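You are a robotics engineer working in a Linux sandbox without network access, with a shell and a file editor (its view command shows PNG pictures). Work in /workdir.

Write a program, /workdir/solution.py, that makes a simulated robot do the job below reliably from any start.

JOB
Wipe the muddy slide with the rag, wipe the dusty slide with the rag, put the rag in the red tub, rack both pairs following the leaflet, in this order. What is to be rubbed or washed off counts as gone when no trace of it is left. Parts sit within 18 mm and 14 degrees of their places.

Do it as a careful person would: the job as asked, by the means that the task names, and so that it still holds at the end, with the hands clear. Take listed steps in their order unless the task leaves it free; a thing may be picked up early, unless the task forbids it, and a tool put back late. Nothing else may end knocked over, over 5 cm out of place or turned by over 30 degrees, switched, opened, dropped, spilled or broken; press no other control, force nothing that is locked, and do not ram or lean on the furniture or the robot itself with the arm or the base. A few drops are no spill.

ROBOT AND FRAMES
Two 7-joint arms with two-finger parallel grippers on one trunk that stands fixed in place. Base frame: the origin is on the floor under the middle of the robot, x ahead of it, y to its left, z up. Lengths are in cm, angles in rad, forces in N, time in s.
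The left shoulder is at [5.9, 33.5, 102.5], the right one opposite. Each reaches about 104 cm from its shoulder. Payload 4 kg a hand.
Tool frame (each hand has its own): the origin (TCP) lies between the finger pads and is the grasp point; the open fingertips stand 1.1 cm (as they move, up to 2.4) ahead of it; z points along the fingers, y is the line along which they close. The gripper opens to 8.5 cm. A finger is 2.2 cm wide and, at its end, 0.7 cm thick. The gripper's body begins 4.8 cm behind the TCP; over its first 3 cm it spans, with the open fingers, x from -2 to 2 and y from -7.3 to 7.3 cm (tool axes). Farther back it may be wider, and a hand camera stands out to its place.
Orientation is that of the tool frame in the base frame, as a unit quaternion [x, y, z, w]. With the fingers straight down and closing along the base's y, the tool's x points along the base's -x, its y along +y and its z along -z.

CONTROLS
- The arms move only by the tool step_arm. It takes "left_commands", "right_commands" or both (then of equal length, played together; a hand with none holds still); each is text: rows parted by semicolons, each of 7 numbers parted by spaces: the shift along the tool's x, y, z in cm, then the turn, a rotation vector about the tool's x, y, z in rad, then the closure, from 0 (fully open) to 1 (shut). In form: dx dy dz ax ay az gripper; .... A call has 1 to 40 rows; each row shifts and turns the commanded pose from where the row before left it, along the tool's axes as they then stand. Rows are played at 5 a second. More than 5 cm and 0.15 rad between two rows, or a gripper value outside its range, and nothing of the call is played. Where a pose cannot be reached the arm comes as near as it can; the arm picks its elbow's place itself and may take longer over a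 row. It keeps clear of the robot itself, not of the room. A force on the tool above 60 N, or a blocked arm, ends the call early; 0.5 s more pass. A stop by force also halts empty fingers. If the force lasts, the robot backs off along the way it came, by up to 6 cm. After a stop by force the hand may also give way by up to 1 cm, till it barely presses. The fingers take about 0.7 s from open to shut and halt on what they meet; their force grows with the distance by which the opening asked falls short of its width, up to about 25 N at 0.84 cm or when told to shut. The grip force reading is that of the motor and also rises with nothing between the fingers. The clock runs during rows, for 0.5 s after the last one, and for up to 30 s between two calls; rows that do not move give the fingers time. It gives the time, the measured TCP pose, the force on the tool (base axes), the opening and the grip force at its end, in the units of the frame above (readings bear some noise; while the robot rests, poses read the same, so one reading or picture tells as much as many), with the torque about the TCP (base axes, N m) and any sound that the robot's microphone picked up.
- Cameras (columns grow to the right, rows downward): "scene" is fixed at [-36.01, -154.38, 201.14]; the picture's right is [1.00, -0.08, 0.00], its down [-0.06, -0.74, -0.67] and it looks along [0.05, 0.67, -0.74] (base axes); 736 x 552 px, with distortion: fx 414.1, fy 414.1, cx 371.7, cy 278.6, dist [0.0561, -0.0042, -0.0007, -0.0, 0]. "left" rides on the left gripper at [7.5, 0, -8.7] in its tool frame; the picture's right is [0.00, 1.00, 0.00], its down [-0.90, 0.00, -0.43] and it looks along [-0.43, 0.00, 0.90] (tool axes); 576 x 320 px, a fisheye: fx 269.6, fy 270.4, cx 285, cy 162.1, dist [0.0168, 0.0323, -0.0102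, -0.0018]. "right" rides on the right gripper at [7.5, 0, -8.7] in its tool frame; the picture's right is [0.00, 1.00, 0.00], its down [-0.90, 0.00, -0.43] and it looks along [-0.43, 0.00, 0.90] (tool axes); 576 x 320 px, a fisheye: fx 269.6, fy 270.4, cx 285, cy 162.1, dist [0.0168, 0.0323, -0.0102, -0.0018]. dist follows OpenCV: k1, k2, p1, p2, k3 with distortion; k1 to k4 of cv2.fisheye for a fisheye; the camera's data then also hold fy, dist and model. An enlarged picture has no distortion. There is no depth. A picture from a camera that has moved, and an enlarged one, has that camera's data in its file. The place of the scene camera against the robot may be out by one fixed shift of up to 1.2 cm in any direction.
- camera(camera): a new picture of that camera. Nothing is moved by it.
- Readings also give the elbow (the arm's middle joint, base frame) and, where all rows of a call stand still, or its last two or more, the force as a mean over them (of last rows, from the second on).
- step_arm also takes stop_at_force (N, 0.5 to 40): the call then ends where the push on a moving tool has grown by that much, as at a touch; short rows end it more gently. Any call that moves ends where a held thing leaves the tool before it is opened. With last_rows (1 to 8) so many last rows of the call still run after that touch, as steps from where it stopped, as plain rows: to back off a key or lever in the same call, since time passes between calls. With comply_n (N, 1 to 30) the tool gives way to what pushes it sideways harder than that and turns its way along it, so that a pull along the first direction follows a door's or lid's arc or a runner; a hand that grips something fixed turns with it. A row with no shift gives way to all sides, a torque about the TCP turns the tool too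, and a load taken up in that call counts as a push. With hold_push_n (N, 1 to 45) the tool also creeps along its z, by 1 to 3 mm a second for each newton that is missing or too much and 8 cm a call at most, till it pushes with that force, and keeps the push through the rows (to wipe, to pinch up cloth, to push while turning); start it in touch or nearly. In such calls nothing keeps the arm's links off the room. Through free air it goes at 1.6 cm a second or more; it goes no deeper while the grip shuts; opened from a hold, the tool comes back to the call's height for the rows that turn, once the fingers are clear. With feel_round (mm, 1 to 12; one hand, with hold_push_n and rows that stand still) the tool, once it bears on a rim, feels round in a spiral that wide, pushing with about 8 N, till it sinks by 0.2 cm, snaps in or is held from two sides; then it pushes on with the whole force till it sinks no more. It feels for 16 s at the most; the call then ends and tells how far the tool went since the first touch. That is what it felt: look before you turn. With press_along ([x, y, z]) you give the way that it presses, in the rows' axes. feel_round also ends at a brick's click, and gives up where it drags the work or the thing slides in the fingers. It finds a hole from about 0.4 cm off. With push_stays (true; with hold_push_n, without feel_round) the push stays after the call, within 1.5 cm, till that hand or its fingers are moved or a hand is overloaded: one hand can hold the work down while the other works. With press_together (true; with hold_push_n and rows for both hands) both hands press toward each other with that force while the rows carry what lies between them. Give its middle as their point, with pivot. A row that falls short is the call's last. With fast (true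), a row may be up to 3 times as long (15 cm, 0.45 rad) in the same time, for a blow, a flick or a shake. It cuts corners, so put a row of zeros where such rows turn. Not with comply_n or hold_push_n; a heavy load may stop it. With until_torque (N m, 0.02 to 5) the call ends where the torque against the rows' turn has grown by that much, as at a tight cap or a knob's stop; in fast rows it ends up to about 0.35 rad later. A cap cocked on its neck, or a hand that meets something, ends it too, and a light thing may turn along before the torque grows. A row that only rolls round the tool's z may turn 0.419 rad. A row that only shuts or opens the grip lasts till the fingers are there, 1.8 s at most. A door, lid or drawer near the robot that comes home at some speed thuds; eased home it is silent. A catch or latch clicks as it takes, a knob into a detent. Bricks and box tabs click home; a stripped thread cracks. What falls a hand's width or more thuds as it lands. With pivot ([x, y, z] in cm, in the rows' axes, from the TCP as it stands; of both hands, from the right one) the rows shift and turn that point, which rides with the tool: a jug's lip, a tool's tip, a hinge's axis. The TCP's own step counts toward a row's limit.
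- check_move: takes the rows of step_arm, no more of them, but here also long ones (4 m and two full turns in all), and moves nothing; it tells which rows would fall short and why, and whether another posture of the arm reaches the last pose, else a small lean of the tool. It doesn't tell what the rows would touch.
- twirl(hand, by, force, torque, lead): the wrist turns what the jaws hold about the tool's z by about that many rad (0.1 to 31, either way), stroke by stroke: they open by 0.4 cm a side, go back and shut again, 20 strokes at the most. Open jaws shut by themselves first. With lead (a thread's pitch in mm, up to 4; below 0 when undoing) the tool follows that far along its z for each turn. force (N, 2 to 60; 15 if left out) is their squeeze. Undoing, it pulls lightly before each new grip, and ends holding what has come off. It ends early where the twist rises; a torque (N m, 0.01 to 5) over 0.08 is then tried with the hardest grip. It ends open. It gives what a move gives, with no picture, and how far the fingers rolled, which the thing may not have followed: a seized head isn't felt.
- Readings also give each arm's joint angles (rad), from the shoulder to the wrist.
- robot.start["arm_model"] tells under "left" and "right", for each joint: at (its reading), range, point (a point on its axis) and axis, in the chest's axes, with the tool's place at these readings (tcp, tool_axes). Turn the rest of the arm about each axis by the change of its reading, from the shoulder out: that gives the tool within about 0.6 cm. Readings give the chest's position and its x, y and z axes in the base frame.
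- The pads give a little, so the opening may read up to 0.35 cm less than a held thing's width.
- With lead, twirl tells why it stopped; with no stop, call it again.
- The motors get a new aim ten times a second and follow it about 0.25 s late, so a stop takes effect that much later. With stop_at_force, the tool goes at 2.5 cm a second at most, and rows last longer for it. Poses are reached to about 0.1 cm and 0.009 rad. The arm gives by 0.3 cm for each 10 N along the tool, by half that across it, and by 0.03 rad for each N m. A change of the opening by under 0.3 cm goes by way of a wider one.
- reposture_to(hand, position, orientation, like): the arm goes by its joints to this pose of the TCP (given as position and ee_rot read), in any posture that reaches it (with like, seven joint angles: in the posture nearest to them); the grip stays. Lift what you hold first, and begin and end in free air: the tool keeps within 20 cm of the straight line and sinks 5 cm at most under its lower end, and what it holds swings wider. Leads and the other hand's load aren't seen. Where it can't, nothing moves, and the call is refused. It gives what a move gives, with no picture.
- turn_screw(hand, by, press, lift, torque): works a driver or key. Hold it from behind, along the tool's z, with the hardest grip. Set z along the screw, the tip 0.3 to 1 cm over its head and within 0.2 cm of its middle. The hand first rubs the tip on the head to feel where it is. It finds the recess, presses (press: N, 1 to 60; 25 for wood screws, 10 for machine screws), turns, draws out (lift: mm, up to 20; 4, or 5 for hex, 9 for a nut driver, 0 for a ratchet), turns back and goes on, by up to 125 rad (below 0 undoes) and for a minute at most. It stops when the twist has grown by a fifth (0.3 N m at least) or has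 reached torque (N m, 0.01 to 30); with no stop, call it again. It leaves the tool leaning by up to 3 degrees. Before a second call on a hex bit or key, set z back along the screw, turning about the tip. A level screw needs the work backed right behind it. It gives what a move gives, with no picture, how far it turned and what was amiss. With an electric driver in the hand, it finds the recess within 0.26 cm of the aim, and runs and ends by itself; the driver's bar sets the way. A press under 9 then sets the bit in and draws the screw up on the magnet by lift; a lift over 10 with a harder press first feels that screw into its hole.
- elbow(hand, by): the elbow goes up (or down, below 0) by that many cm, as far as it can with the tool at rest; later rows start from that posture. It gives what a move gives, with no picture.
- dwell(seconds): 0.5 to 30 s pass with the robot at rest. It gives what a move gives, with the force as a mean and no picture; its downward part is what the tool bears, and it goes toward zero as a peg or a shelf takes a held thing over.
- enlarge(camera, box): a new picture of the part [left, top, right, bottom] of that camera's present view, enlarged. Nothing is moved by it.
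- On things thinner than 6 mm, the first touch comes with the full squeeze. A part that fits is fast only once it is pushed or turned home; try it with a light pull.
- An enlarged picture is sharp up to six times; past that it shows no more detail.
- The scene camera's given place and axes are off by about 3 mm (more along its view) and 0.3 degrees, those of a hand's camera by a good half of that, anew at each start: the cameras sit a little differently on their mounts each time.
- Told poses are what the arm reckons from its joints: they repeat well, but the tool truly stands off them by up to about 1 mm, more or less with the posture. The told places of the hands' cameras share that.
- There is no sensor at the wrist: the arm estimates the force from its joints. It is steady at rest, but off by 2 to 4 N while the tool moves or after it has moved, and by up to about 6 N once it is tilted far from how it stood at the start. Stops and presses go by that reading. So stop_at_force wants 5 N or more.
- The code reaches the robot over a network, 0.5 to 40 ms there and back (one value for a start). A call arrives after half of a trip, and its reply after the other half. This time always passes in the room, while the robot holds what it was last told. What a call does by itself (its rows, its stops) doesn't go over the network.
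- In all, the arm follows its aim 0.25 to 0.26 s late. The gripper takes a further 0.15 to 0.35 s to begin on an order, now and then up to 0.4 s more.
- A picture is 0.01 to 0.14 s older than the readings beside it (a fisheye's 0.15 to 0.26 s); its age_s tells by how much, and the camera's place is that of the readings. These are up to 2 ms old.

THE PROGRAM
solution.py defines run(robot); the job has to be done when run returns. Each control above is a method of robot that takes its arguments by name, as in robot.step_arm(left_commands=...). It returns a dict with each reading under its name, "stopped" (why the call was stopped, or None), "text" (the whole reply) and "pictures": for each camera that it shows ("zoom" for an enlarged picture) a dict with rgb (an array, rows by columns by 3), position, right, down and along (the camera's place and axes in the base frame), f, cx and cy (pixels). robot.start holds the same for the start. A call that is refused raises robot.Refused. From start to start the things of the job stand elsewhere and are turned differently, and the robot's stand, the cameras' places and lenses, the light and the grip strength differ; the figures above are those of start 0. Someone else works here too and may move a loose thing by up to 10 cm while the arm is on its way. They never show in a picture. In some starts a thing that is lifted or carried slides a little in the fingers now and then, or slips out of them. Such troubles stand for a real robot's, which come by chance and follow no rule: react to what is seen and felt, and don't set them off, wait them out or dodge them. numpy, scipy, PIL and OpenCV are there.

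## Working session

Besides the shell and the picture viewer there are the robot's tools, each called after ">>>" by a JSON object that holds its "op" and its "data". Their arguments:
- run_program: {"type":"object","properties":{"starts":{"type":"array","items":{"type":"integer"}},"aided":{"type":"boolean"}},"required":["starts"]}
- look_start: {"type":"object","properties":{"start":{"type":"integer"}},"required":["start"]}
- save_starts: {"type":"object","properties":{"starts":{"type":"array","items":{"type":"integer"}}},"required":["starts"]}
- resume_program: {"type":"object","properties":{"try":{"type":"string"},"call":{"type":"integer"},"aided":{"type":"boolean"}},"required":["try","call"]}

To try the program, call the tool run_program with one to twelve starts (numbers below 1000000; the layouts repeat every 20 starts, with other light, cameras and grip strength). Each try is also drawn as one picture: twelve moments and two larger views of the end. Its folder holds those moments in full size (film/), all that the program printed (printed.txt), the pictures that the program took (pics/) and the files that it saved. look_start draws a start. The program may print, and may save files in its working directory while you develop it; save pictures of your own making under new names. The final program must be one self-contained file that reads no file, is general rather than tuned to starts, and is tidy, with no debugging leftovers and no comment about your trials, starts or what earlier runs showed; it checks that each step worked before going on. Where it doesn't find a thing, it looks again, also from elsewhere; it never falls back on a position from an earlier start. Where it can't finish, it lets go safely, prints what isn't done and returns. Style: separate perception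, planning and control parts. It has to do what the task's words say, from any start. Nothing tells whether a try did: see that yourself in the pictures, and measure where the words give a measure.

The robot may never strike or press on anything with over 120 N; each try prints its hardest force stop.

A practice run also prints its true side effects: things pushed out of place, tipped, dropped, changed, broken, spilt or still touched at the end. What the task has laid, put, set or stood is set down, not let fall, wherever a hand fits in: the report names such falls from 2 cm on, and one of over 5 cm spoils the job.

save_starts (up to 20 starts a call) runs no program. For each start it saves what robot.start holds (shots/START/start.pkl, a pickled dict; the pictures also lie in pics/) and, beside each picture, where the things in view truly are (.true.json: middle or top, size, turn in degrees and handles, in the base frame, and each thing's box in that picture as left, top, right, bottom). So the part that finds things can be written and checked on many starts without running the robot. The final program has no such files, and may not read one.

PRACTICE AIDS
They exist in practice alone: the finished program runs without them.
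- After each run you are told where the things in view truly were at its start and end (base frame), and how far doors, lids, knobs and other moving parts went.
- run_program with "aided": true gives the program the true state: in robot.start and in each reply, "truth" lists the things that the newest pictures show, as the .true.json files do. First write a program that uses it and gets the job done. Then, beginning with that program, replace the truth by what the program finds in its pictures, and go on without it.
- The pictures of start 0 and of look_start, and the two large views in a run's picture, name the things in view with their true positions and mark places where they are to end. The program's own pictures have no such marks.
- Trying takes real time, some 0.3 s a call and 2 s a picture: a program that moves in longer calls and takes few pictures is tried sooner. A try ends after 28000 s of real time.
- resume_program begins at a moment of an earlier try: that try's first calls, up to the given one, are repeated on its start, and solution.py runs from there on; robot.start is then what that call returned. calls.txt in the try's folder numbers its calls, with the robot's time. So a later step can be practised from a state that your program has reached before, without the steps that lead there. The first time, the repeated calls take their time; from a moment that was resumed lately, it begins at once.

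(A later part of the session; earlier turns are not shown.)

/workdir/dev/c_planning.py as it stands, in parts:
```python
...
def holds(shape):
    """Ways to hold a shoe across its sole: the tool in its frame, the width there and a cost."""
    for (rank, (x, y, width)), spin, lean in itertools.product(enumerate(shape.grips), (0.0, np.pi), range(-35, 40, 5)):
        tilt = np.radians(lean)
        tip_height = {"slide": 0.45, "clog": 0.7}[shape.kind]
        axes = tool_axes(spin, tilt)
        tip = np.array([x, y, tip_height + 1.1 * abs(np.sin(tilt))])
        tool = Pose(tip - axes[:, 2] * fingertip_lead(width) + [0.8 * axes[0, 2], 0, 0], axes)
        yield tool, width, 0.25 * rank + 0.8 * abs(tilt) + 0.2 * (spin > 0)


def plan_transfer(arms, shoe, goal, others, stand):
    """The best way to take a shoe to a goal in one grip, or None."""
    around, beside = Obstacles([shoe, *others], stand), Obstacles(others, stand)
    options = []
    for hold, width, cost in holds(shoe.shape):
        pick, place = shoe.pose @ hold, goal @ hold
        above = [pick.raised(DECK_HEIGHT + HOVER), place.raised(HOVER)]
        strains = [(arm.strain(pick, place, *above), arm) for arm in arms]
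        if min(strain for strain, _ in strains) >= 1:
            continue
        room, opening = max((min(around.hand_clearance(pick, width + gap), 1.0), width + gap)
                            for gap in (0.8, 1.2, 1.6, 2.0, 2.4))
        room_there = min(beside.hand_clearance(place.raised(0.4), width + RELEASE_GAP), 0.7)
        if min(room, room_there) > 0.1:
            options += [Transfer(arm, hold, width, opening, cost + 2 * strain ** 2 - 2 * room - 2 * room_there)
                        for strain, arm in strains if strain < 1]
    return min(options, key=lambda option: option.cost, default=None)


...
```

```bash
python - <<'E'
s=open('/workdir/dev/a_head.py').read()
s=s.replace("from dataclasses import dataclass\n","from dataclasses import dataclass, replace\nfrom functools import lru_cache, partial\n")
s=s.rstrip('\n')+'''


@lru_cache(maxsize=None)
def hand_outline(opening):
    return np.vstack(hand_parts(opening))


'''
open('/workdir/dev/a_head.py','w').write(s)
s=open('/workdir/dev/e_task.py').read()
s=s.replace('''        hand.closure = 1 - transfer.opening / FULL_OPENING
''','''        self.body.make_way(hand, goal @ hold)
        hand.closure = 1 - transfer.opening / FULL_OPENING
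''')
open('/workdir/dev/e_task.py','w').write(s)
E
cat > dev/z_debug.py <<'E'


# ===== development wrapper (not part of the final program) =====
import pickle as _pk, traceback as _tb, time as _tm, sys as _sys, json as _js
_N = {'muddy slide': 'left slide', 'dusty slide': 'right slide', 'left small clog': 'left clog', 'right small clog': 'right clog',
      'rag': 'rag', 'tub': 'tub', 'bamboo sandal stand': 'stand'}
_S = {'n': 0, 'truth': {}, 't': 0, 'meta': {}}
def _log(*a):
    with open('log.txt', 'a') as f: print(*a, file=f)
def _ps(p): return f"({p.p[0]:.2f},{p.p[1]:.2f},{p.p[2]:.2f} y{np.degrees(p.yaw):.1f} s{np.degrees(min(p.slope, np.pi-p.slope)):.0f})"
def _f(x):
    if isinstance(x, Sighting):
        n = f"{x.shape.foot} {x.shape.kind}".strip(); t = _S['truth'].get(n); e = ''
        if t:
            c = np.array(t.get('centre', t.get('top'))); h = {'slide': 2.8, 'clog': 2.55, 'stand': 5, 'tub': .4}[x.shape.kind]
            e = f" ERR {np.round(x.pose.apply([0, 0, h]) - c, 2)} {np.degrees(wrap(x.pose.yaw - np.radians(t['yaw'] + (0 if x.shape.foot else 90)))):.1f} tilt {t.get('tilt')}"
        return f"[{n} {_ps(x.pose)} m{x.match:.2f} s{x.seen:.2f}{e}]"
    if isinstance(x, Pose): return _ps(x)
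    if isinstance(x, Shape): return f"{x.foot} {x.kind}"
    if isinstance(x, Stain): return f"stain {x.strength:.3f} {x.centre.round(1)} seen {x.seen:.2f}"
    if isinstance(x, Cloth): return f"cloth {x.middle.round(1)} area {len(x.cells) * .16:.0f}"
    if isinstance(x, Transfer): return f"transfer {x.arm.name} {_ps(x.hold)} w{x.width:.2f} o{x.opening:.1f} c{x.cost:.2f}"
    if isinstance(x, (Hand, Arm)): return x.name
    if isinstance(x, (tuple, list)): return '(' + ', '.join(_f(y) for y in x[:6]) + ')'
    if isinstance(x, (float, np.floating)): return f"{x:.2f}"
    if isinstance(x, (str, bool, int, np.bool_)) or x is None: return str(x)
    return '.'
def _wrap(owner, name, args=False):
    g = owner is None; fn = globals().get(name) if g else owner.__dict__.get(name)
    if fn is None: return
    st = isinstance(fn, staticmethod); fn = fn.__func__ if st else fn
    def w(*a, **k):
        if args: _log(f"  >> {name}", *[_f(x) for x in a])
        t = _tm.process_time(); r = fn(*a, **k)
        if name != 'align' or _sys._getframe(1).f_code.co_name in ('has_stayed', 'check_hold'):
            _log(f"     {name} -> {_f(r)}  [{_tm.process_time() - t:.1f}s]")
        return r
    if g: globals()[name] = w
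    else: setattr(owner, name, staticmethod(w) if st else w)
for _n in 'identify align has_white_sole find_stain find_rag rag_share_below plan_transfer plan_carry plan_touch likely_poses find_held'.split(): _wrap(None, _n)
for _n in 'wipe put_rag_away rack review pick_rag is_racked rag_is_in_tub stop_over let_go'.split(): _wrap(Job, _n, True)
_wrap(Hand, 'lower'); _wrap(Scout, 'survey', True)
class _Proxy:
    def __init__(s, r): s._r = r; s.start = r.start; s.Refused = r.Refused
    def __getattr__(s, name):
        def call(**k):
            try: r = getattr(s._r, name)(**k)
            except s._r.Refused as e:
                _log('REFUSED', name, e); raise
            _S['n'] += 1; n = _S['n']
            for t in r.get('truth') or []:
                if t['name'] in _N:
                    m = _N[t['name']]; o = _S['truth'].get(m); _S['truth'][m] = t
                    key = lambda t: np.r_[t.get('centre', t.get('top')), t.get('yaw', 0) / 10, t.get('tilt', 0) / 10]
                    if o is None or np.abs(key(o) - key(t)).max() > 0.15: _log('        TRUTH', m, t.get('centre', t.get('top')), t.get('yaw'), t.get('tilt'), t.get('top_z', ''))
            if 'left_position' in r and name not in ('camera', 'enlarge'):
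                _S['last'] = r
                h = k.get('hand') or ('left' if 'left_commands' in k else 'right')
                p = Pose(r[h + '_position'], Rotation.from_quat(r[h + '_ee_rot']).as_matrix())
                fs = [f.name for f in _tb.extract_stack()[:-1] if f.name not in ('w', 'follow', 'call')][-2:]
                _log(n, f"t{r['t']:.0f}", '/'.join(fs), h[0], k.get(h + '_commands', '').count(';') + 1, _ps(p), 'F', r[h + '_force'], 'w', r[h + '_width'], r[h + '_finger_force'],
                     'q', np.round(r[h + '_joint angles'], 1).tolist(), 'ez', r[h + '_elbow'][2], r['stopped'] or '', {a: b for a, b in r.items() if not a.startswith(('left_', 'right_', 'chest')) and a not in ('t', 'text', 'stopped', 'pictures', 'truth')} or '')
            elif r.get('pictures'):
                _log(n, name, k)
                l = _S.get('last', s.start); h = k['camera']
                _S['meta'][n] = dict(cam=h, truth=dict(_S['truth']), pic={a: b for a, b in list(r['pictures'].values())[0].items() if a != 'rgb'}, width=l.get(h + '_width'),
                                     pos=l.get(h + '_position'), rot=l.get(h + '_ee_rot'), why=[f.name for f in _tb.extract_stack()[:-1] if f.name not in ('w', 'call')][-4:])
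            return r
        return call
_run = run
def run(robot):
    p = _Proxy(robot)
    try:
        job = Job(p); _S['cast'] = {n: h.cast for n, h in job.body.hands.items()}; _log('cast', _S['cast'])
        if 'DEV' in globals(): DEV(job)
        job.carry_out()
        if STAND in job.scout.known:
            c = robot.start['pictures'].get('scene')
            if c:
                u, v = to_pixels(c, camera_pose(c), job.scout.stand.pose.apply([3, -8, 8])).astype(int)
                p.enlarge(camera='scene', box=[int(u - 62), int(v - 62), int(u + 62), int(v + 62)])
    except Exception:
        _log(_tb.format_exc()); print(_tb.format_exc()[-700:])
    _pk.dump(dict(meta=_S['meta'], cast=_S.get('cast')), open('meta.pkl', 'wb'))
    print('t', _S['last']['t'], 'calls', _S['n'])
E
cat > dev/build.sh <<'E'
#!/bin/bash
# build.sh [final | extra.py]
cd /workdir/dev
cat a_head.py b_perception.py c_planning.py d_control.py e_task.py > core.py
if [ "$1" = final ]; then cp core.py ../solution.py; else cat core.py z_debug.py $1 > ../solution.py; fi
python -m py_compile ../solution.py && wc -l core.py
E
chmod +x dev/build.sh; dev/build.sh
cat > dev/t6.py <<'E'
import json,time,sys
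sys.path.insert(0,'/workdir/dev')
from core import *
NAMES={'muddy slide':('slide','left'),'dusty slide':('slide','right'),'left small clog':('clog','left'),'right small clog':('clog','right')}
def truth(i): return {t['name']:t for t in json.load(open(f'/workdir/shots/{i%20}/pics/000_scene.true.json'))['things']}
arms=[Arm('left',np.array([5.9,33.5,102.5])),Arm('right',np.array([5.9,-33.5,102.5]))]
def tl(p): return '--' if p is None else f'{np.degrees(np.pi-p.slope):.0f}'
for i in range(20):
    th=truth(i); tub=Sighting(TUB,upright(*th['tub']['top'][:2],74,0),1,1); stand=Sighting(STAND,tub.pose.shifted([-.5,30.5,0]),1,1)
    sh={SHOES[k]:Sighting(SHOES[k],upright(*th[n]['centre'][:2],74,np.radians(th[n]['yaw'])),1,1) for n,k in NAMES.items()}
    out=f'{i:2d}'; ob=Obstacles([tub,*sh.values()],stand); st=wiping_strokes(np.array([-3.8,0,0])); t0=time.time()
    for a in arms:
        out+=f' {a.name[0]}:'+tl(plan_touch(a,[np.r_[th['rag']['centre'][:2],74]],ob,(0.,))[0])
        for f in('left','right'): out+=','+tl(plan_touch(a,sh[SHOES['slide',f]].pose.apply(st[[0,2,5]]),ob,(0.,))[0])
        out+=','+tl(plan_touch(a,[tub.pose.p+1.6*UP],ob,(0.,))[0])
    for k,f,pl in LEAFLET:
        s=sh.pop(SHOES[k,f]); goal=stand.pose@upright(*pl,5,0); oth=[tub,*sh.values()]
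        t=plan_transfer(arms,s,goal,oth,stand)
        if t is None:
            r=plan_stopover(arms,s,0,oth,stand,lambda p:plan_transfer(arms,replace(s,pose=p),goal,oth,stand)); out+=f' | STOP {r and r[0].p.round()}'
        else:
            h=plan_carry(t.arm,s.shape,t.hold,s.pose@t.hold,goal@t.hold,Obstacles(oth,stand))
            out+=f' | {t.arm.name[0]} x{t.hold.p[0]:.1f} s{abs(np.degrees(t.hold.yaw)):.0f} t{np.degrees(np.arcsin(t.hold.R[0,2])):.0f} g{t.opening-t.width:.1f} c{t.cost:.1f} h{h-74-t.hold.p[2]:.1f}'
        sh[s.shape]=replace(s,pose=goal)
    print(out,f'{time.time()-t0:.1f}s')
E
python dev/t6.py
```

```text
1317 core.py
 0 l:32,0,0,-- r:0,0,40,24 | l x-5.7 s0 t15 g2.4 c-2.6 h7.5 | l x-4.3 s0 t25 g2.4 c-2.7 h12.5 | STOP [59.  4. 74.] | r x-3.4 s180 t10 g2.4 c-1.6 h8.5 2.8s
 1 l:28,0,0,-- r:0,0,12,16 | l x-2.5 s0 t15 g2.4 c-3.1 h7.5 | r x-4.3 s0 t25 g2.4 c-2.8 h12.5 | r x-3.3 s0 t5 g2.4 c-1.8 h12.5 | r x-3.6 s180 t20 g2.4 c-2.3 h10.5 2.4s
 2 l:12,0,0,36 r:0,0,24,8 | l x-2.3 s0 t5 g2.0 c-2.9 h7.5 | l x-2.2 s0 t0 g2.4 c-3.1 h12.5 | l x-3.4 s180 t10 g2.4 c-2.8 h13.5 | r x-3.3 s0 t5 g2.4 c-3.0 h12.5 2.6s
 3 l:20,0,0,44 r:0,0,24,16 | l x-2.4 s0 t10 g2.4 c-2.8 h7.5 | r x-2.9 s0 t30 g2.4 c-2.9 h12.5 | l x-3.5 s0 t15 g2.4 c-2.4 h9.5 | r x-2.2 s180 t20 g2.4 c-2.3 h10.5 2.6s
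 4 l:16,0,0,36 r:0,0,0,0 | l x-2.2 s0 t0 g2.4 c-3.4 h7.5 | r x-5.6 s0 t10 g2.0 c-2.7 h12.5 | r x-3.3 s0 t5 g2.4 c-3.3 h12.5 | l x-3.5 s0 t15 g2.4 c-3.1 h9.5 2.0s
 5 l:16,0,0,36 r:0,0,0,0 | l x-3.6 s0 t-5 g2.4 c-3.1 h7.5 | l x-3.6 s0 t-5 g2.4 c-3.0 h12.5 | r x-3.3 s0 t5 g2.4 c-3.3 h12.5 | l x-3.5 s0 t15 g2.4 c-3.2 h9.5 1.8s
 6 l:0,0,0,36 r:0,0,20,0 | l x-3.6 s0 t-5 g2.4 c-3.0 h7.5 | l x-2.1 s0 t-5 g2.4 c-3.2 h12.5 | l x-3.4 s180 t10 g2.4 c-2.7 h13.5 | l x-3.3 s0 t5 g2.4 c-3.3 h8.5 1.8s
 7 l:20,0,0,44 r:0,0,24,16 | l x-3.8 s0 t5 g2.0 c-2.6 h7.5 | l x-3.8 s0 t5 g2.4 c-2.7 h12.5 | l x-3.5 s180 t15 g2.4 c-2.5 h13.5 | r x-3.5 s180 t15 g2.4 c-2.7 h9.5 2.0s
 8 l:0,0,0,44 r:0,0,28,8 | l x-2.2 s0 t0 g2.4 c-3.4 h7.5 | l x-2.1 s0 t-5 g2.4 c-2.7 h12.5 | l x-3.5 s180 t15 g2.4 c-2.5 h13.5 | l x-3.4 s0 t10 g2.4 c-3.1 h8.5 1.8s
 9 l:4,0,0,44 r:0,8,40,20 | l x-2.3 s0 t5 g1.6 c-2.4 h7.5 | l x-2.3 s0 t5 g2.4 c-3.1 h12.5 | l x-3.5 s180 t15 g2.4 c-1.8 h13.5 | l x-3.5 s180 t15 g2.4 c-2.6 h13.5 1.6s
10 l:0,0,0,44 r:0,0,32,8 | l x-3.7 s0 t0 g2.4 c-2.9 h7.5 | l x-2.1 s0 t-5 g2.4 c-2.7 h11.5 | l x-3.5 s180 t15 g2.4 c-2.5 h13.5 | l x-3.4 s0 t10 g2.4 c-3.0 h9.5 1.6s
11 l:24,0,0,44 r:0,0,16,4 | l x-3.9 s0 t10 g1.6 c-2.6 h7.5 | l x-2.3 s0 t5 g2.4 c-2.4 h11.5 | r x-3.4 s0 t10 g2.4 c-3.2 h13.5 | r x-3.6 s180 t20 g2.4 c-2.6 h10.5 1.7s
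12 l:4,0,0,44 r:0,8,40,20 | l x-3.8 s0 t5 g2.4 c-2.9 h7.5 | l x-2.3 s0 t5 g2.4 c-2.7 h12.5 | l x-3.5 s180 t15 g2.4 c-1.8 h13.5 | l x-3.5 s180 t15 g2.4 c-2.6 h13.5 1.6s
13 l:0,0,0,36 r:0,4,28,12 | l x-2.2 s0 t0 g2.4 c-3.4 h7.5 | l x-3.6 s0 t-5 g2.4 c-3.0 h12.5 | l x-3.5 s180 t15 g2.4 c-2.1 h13.5 | l x-3.5 s180 t15 g2.4 c-2.8 h13.5 1.7s
14 l:24,0,0,44 r:0,0,16,4 | l x-2.3 s0 t5 g2.4 c-3.3 h7.5 | r x-2.8 s0 t25 g2.4 c-3.1 h12.5 | l x-3.4 s180 t10 g2.4 c-2.9 h13.5 | r x-3.6 s180 t20 g2.4 c-2.8 h10.5 1.8s
15 l:20,0,0,44 r:0,0,32,16 | l x-2.4 s0 t10 g2.4 c-3.2 h7.5 | l x-2.5 s0 t15 g2.4 c-3.1 h12.5 | l x-3.5 s180 t15 g2.4 c-2.2 h13.5 | r x-3.6 s180 t20 g2.4 c-2.6 h10.5 1.7s
16 l:20,0,0,44 r:0,0,20,16 | l x-2.4 s0 t10 g2.4 c-3.2 h7.5 | r x-2.9 s0 t30 g2.4 c-2.8 h12.5 | l x-3.5 s180 t15 g2.4 c-2.2 h13.5 | r x-3.6 s180 t20 g2.4 c-2.6 h10.5 1.9s
17 l:20,0,0,44 r:0,0,28,16 | l x-5.5 s0 t5 g2.4 c-2.5 h7.5 | r x-6.2 s0 t35 g2.4 c-2.4 h12.5 | l x-3.5 s180 t15 g2.4 c-2.5 h13.5 | r x-3.5 s180 t15 g2.4 c-2.7 h9.5 1.8s
18 l:20,0,0,44 r:0,0,20,16 | l x-2.4 s0 t10 g2.4 c-3.2 h7.5 | l x-2.4 s0 t10 g2.4 c-2.4 h12.5 | l x-3.5 s180 t15 g2.4 c-2.2 h13.5 | r x-3.4 s0 t10 g2.4 c-2.5 h12.5 1.8s
19 l:0,0,0,36 r:0,0,44,12 | l x-2.2 s0 t0 g1.6 c-2.6 h7.5 | l x-2.2 s0 t0 g2.4 c-3.2 h10.5 | l x-3.5 s180 t15 g2.4 c-2.1 h13.5 | l x-3.3 s0 t5 g2.4 c-2.9 h8.5 2.0s
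```

```bash
cd /workdir && sed -i 's/0.25 \* rank + 0.8 \* abs(tilt) + 0.2/0.25 * rank + 2.5 * tilt ** 2 + 0.2/; s/width + gap), 1.0), width + gap)/width + gap), 0.9), width + gap)/' dev/c_planning.py && dev/build.sh
```

```text
1317 core.py
```

>>> {"op": "run_program", "data": {"starts": [5,0,12,19], "aided": true}}

```text
start 5: the program ran to its end; ended at 315 s after 191 calls; force stops 0; side effects: none; picture: runs/008_start5/film.png
truly, at the start (base frame, cm): rag middle [45.2, -23.6, 74.6], its own corners [[34.7, -14.5, 74.1], [35.0, -32.3, 74.1], [55.9, -28.2, 74.1], [55.1, -18.1, 74.1]], 74% lying open; muddy slide middle [45.4, 0.1, 76.8], turned -2.0 degrees; dusty slide middle [43.2, 20.9, 76.8], turned 7.0 degrees; tub top [66.5, -27.0, 74.4], turned -90.0 degrees; left small clog middle [43.7, 9.9, 76.6], turned -178.0 degrees; right small clog middle [41.6, -9.2, 76.6], turned -178.0 degrees; heel cushion middle [57.0, 36.3, 74.4], turned 90.0 degrees; bamboo post middle [62.0, -42.6, 82.9], turned -90.0 degrees; red tub middle [66.5, -27.0, 76.0], turned -90.0 degrees; ball cushion middle [64.5, 36.3, 74.4], turned 90.0 degrees; bamboo slat middle [45.6, -39.9, 74.4], turned -90.0 degrees; right footbed middle [62.6, 43.8, 74.4], turned 0.0 degrees; bamboo post middle [62.0, -48.2, 82.9], turned -90.0 degrees; bamboo sandal stand middle [66.0, 3.5, 79.0], turned -90.0 degrees; bamboo slat middle [45.7, -45.2, 74.4], turned -90.0 degrees; right sandal sole middle [62.5, 53.2, 75.4], turned 0.0 degrees
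truly, at the end (base frame, cm): rag middle [67.1, -26.3, 76.1], its own corners [[62.8, -21.4, 74.5], [59.5, -32.6, 74.9], [71.8, -29.5, 74.5], [69.7, -22.9, 74.5]], 40% lying open; muddy slide middle [64.8, 16.0, 81.4], turned 0.0 degrees; dusty slide middle [65.0, 7.8, 81.4], turned -1.0 degrees; tub top [66.5, -27.0, 74.4], turned -90.0 degrees; left small clog middle [65.2, -0.9, 81.2], turned -1.0 degrees; right small clog middle [64.7, -8.7, 81.2], turned 0.0 degrees; bamboo post middle [62.0, -42.6, 82.9], turned -90.0 degrees; bamboo post middle [62.0, -48.2, 82.9], turned -90.0 degrees; bamboo post middle [62.0, -53.8, 82.9], turned -90.0 degrees; bamboo post middle [62.0, -59.4, 82.9], turned -90.0 degrees; bamboo slat middle [45.7, -45.2, 74.4], turned -90.0 degrees; bamboo slat middle [45.6, -39.9, 74.4], turned -90.0 degrees; bamboo slat middle [45.8, -50.5, 74.4], turned -90.0 degrees; bamboo slat middle [45.9, -55.8, 74.4], turned -90.0 degrees; heel cushion middle [57.0, 36.3, 74.4], turned 90.0 degrees; post holder middle [62.0, -51.0, 75.2], turned -90.0 degrees
The job is done.
t 315.2 calls 191

start 0: the program ran to its end; ended at 362 s after 216 calls; force stops 0; side effects: none; picture: runs/008_start0/film.png
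truly, at the start (base frame, cm): rag middle [60.2, -28.6, 74.6], its own corners [[49.7, -19.5, 74.1], [50.0, -37.3, 74.1], [70.9, -33.2, 74.1], [70.1, -23.1, 74.1]], 74% lying open; muddy slide middle [59.0, -3.8, 76.8], turned -6.0 degrees; dusty slide middle [59.2, 19.9, 76.8], turned -86.0 degrees; tub top [81.5, -32.0, 74.4], turned -90.0 degrees; left small clog middle [59.9, 5.9, 76.6], turned 177.0 degrees; right small clog middle [60.5, -15.4, 76.6], turned -174.0 degrees; heel cushion middle [72.0, 31.3, 74.4], turned 90.0 degrees; ball cushion middle [79.5, 31.3, 74.4], turned 90.0 degrees; right footbed middle [77.5, 38.8, 74.4], turned 0.0 degrees
truly, at the end (base frame, cm): rag middle [81.8, -32.4, 76.4], its own corners [[75.6, -31.0, 74.5], [77.1, -35.0, 74.7], [83.7, -36.0, 74.5], [85.3, -30.4, 75.0]], 36% lying open; muddy slide middle [80.3, 10.6, 81.4], turned 0.0 degrees; dusty slide middle [79.9, 2.6, 81.4], turned -1.0 degrees; tub top [81.5, -32.0, 74.4], turned -90.0 degrees; left small clog middle [79.4, -5.8, 81.2], turned 0.0 degrees; right small clog middle [80.7, -13.9, 81.2], turned -1.0 degrees; bamboo slat middle [60.7, -44.9, 74.4], turned -90.0 degrees; bamboo slat middle [60.7, -50.2, 74.4], turned -90.0 degrees; bamboo slat middle [60.8, -55.5, 74.4], turned -90.0 degrees; bamboo slat middle [60.9, -60.8, 74.4], turned -90.0 degrees; bamboo post middle [77.0, -47.6, 82.9], turned -90.0 degrees; bamboo post middle [77.0, -53.2, 82.9], turned -90.0 degrees; bamboo slat middle [61.0, -66.1, 74.4], turned -90.0 degrees; bamboo post middle [77.0, -58.8, 82.9], turned -90.0 degrees; heel cushion middle [72.0, 31.3, 74.4], turned 90.0 degrees; bamboo post middle [77.0, -64.4, 82.9], turned -90.0 degrees
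The job is done.
t 361.8 calls 216

start 12: the program ran to its end; ended at 361 s after 197 calls; force stops 0; side effects: none; picture: runs/008_start12/film.png
truly, at the start (base frame, cm): rag middle [55.2, -8.6, 74.6], its own corners [[44.7, 0.5, 74.1], [45.0, -17.3, 74.1], [65.9, -13.2, 74.1], [65.1, -3.1, 74.1]], 74% lying open; muddy slide middle [54.3, 16.0, 76.8], turned 3.0 degrees; dusty slide middle [49.0, 42.2, 76.8], turned -29.0 degrees; tub top [76.5, -12.0, 74.4], turned -90.0 degrees; left small clog middle [54.3, 25.5, 76.6], turned -178.0 degrees; right small clog middle [54.3, 6.5, 76.6], turned 178.0 degrees; heel cushion middle [67.0, 51.3, 74.4], turned 90.0 degrees; right footbed middle [72.6, 58.8, 74.4], turned 0.0 degrees; ball cushion middle [74.5, 51.3, 74.4], turned 90.0 degrees; bamboo slat middle [55.6, -24.9, 74.4], turned -90.0 degrees; right sandal sole middle [72.5, 68.2, 75.4], turned 0.0 degrees
truly, at the end (base frame, cm): rag middle [77.8, -12.1, 77.1], its own corners [[78.1, -14.1, 74.5], [77.6, -13.4, 76.2], [82.2, -10.2, 74.5], [81.1, -13.4, 74.5]], 20% lying open; muddy slide middle [75.1, 31.2, 81.4], turned 0.0 degrees; dusty slide middle [75.0, 22.7, 81.4], turned 0.0 degrees; tub top [76.6, -12.0, 74.4], turned -91.0 degrees; left small clog middle [74.6, 14.5, 81.2], turned 0.0 degrees; right small clog middle [74.7, 6.7, 81.2], turned 0.0 degrees; bamboo slat middle [56.0, -46.1, 74.4], turned -90.0 degrees; bamboo slat middle [55.9, -40.8, 74.4], turned -90.0 degrees; bamboo slat middle [55.8, -35.5, 74.4], turned -90.0 degrees; bamboo post middle [72.0, -44.4, 82.9], turned -90.0 degrees; bamboo post middle [72.0, -38.8, 82.9], turned -90.0 degrees; bamboo slat middle [55.7, -30.2, 74.4],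 turned -90.0 degrees; bamboo post middle [72.0, -33.2, 82.9], turned -90.0 degrees; heel cushion middle [67.0, 51.3, 74.4], turned 90.0 degrees; top rail middle [49.7, -66.5, 75.5], turned -90.0 degrees; bamboo slat middle [55.6, -24.9, 74.4], turned -90.0 degrees
While trying to rack the right clog: the clog has moved
While trying to rack the right clog: the clog has moved
While trying to rack the right clog: the clog slipped out of the fingers
The job is done.
t 360.5 calls 197

start 19: the program ran to its end; ended at 285 s after 154 calls; force stops 0; side effects: none; picture: runs/008_start19/film.png
truly, at the start (base frame, cm): rag middle [50.2, -8.6, 74.6], its own corners [[39.7, 0.5, 74.1], [40.0, -17.3, 74.1], [60.9, -13.2, 74.1], [60.1, -3.1, 74.1]], 74% lying open; muddy slide middle [50.6, 15.6, 76.8], turned 1.0 degrees; dusty slide middle [48.0, 42.4, 76.8], turned -134.0 degrees; tub top [71.5, -12.0, 74.4], turned -90.0 degrees; left small clog middle [51.4, 24.5, 76.6], turned 179.0 degrees; right small clog middle [51.6, 5.5, 76.6], turned -179.0 degrees; heel cushion middle [62.0, 51.3, 74.4], turned 90.0 degrees; right footbed middle [67.6, 58.8, 74.4], turned 0.0 degrees; right sandal sole middle [67.5, 68.2, 75.4], turned 0.0 degrees; ball cushion middle [69.5, 51.3, 74.4], turned 90.0 degrees; heel cup middle [81.3, 52.8, 76.5], turned 0.0 degrees; toe strap middle [82.9, 62.0, 76.2], turned 0.0 degrees
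truly, at the end (base frame, cm): rag middle [72.1, -12.0, 76.3], its own corners [[67.6, -3.9, 75.9], [70.6, -12.5, 74.5], [68.6, -15.9, 74.6], [76.6, -9.8, 74.6]], 31% lying open; muddy slide middle [72.1, 31.1, 81.4], turned 0.0 degrees; dusty slide middle [71.3, 23.4, 81.4], turned -2.0 degrees; tub top [71.5, -12.0, 74.4], turned -90.0 degrees; left small clog middle [70.7, 14.9, 81.2], turned -3.0 degrees; right small clog middle [70.2, 6.9, 81.2], turned -3.0 degrees; bamboo post middle [67.0, -44.4, 82.9], turned -90.0 degrees; bamboo post middle [67.0, -38.8, 82.9], turned -90.0 degrees; bamboo slat middle [51.0, -46.1, 74.4], turned -90.0 degrees; bamboo slat middle [50.9, -40.8, 74.4], turned -90.0 degrees; bamboo post middle [67.0, -33.2, 82.9], turned -90.0 degrees; bamboo slat middle [50.8, -35.5, 74.4], turned -90.0 degrees; heel cushion middle [62.0, 51.3, 74.4], turned 90.0 degrees; bamboo slat middle [50.7, -30.2, 74.4], turned -90.0 degrees; bamboo post middle [67.0, -27.6, 82.9], turned -90.0 degrees; post holder middle [67.0, -36.0, 75.2], turned -90.0 degrees
The job is done.
t 284.8 calls 154
```

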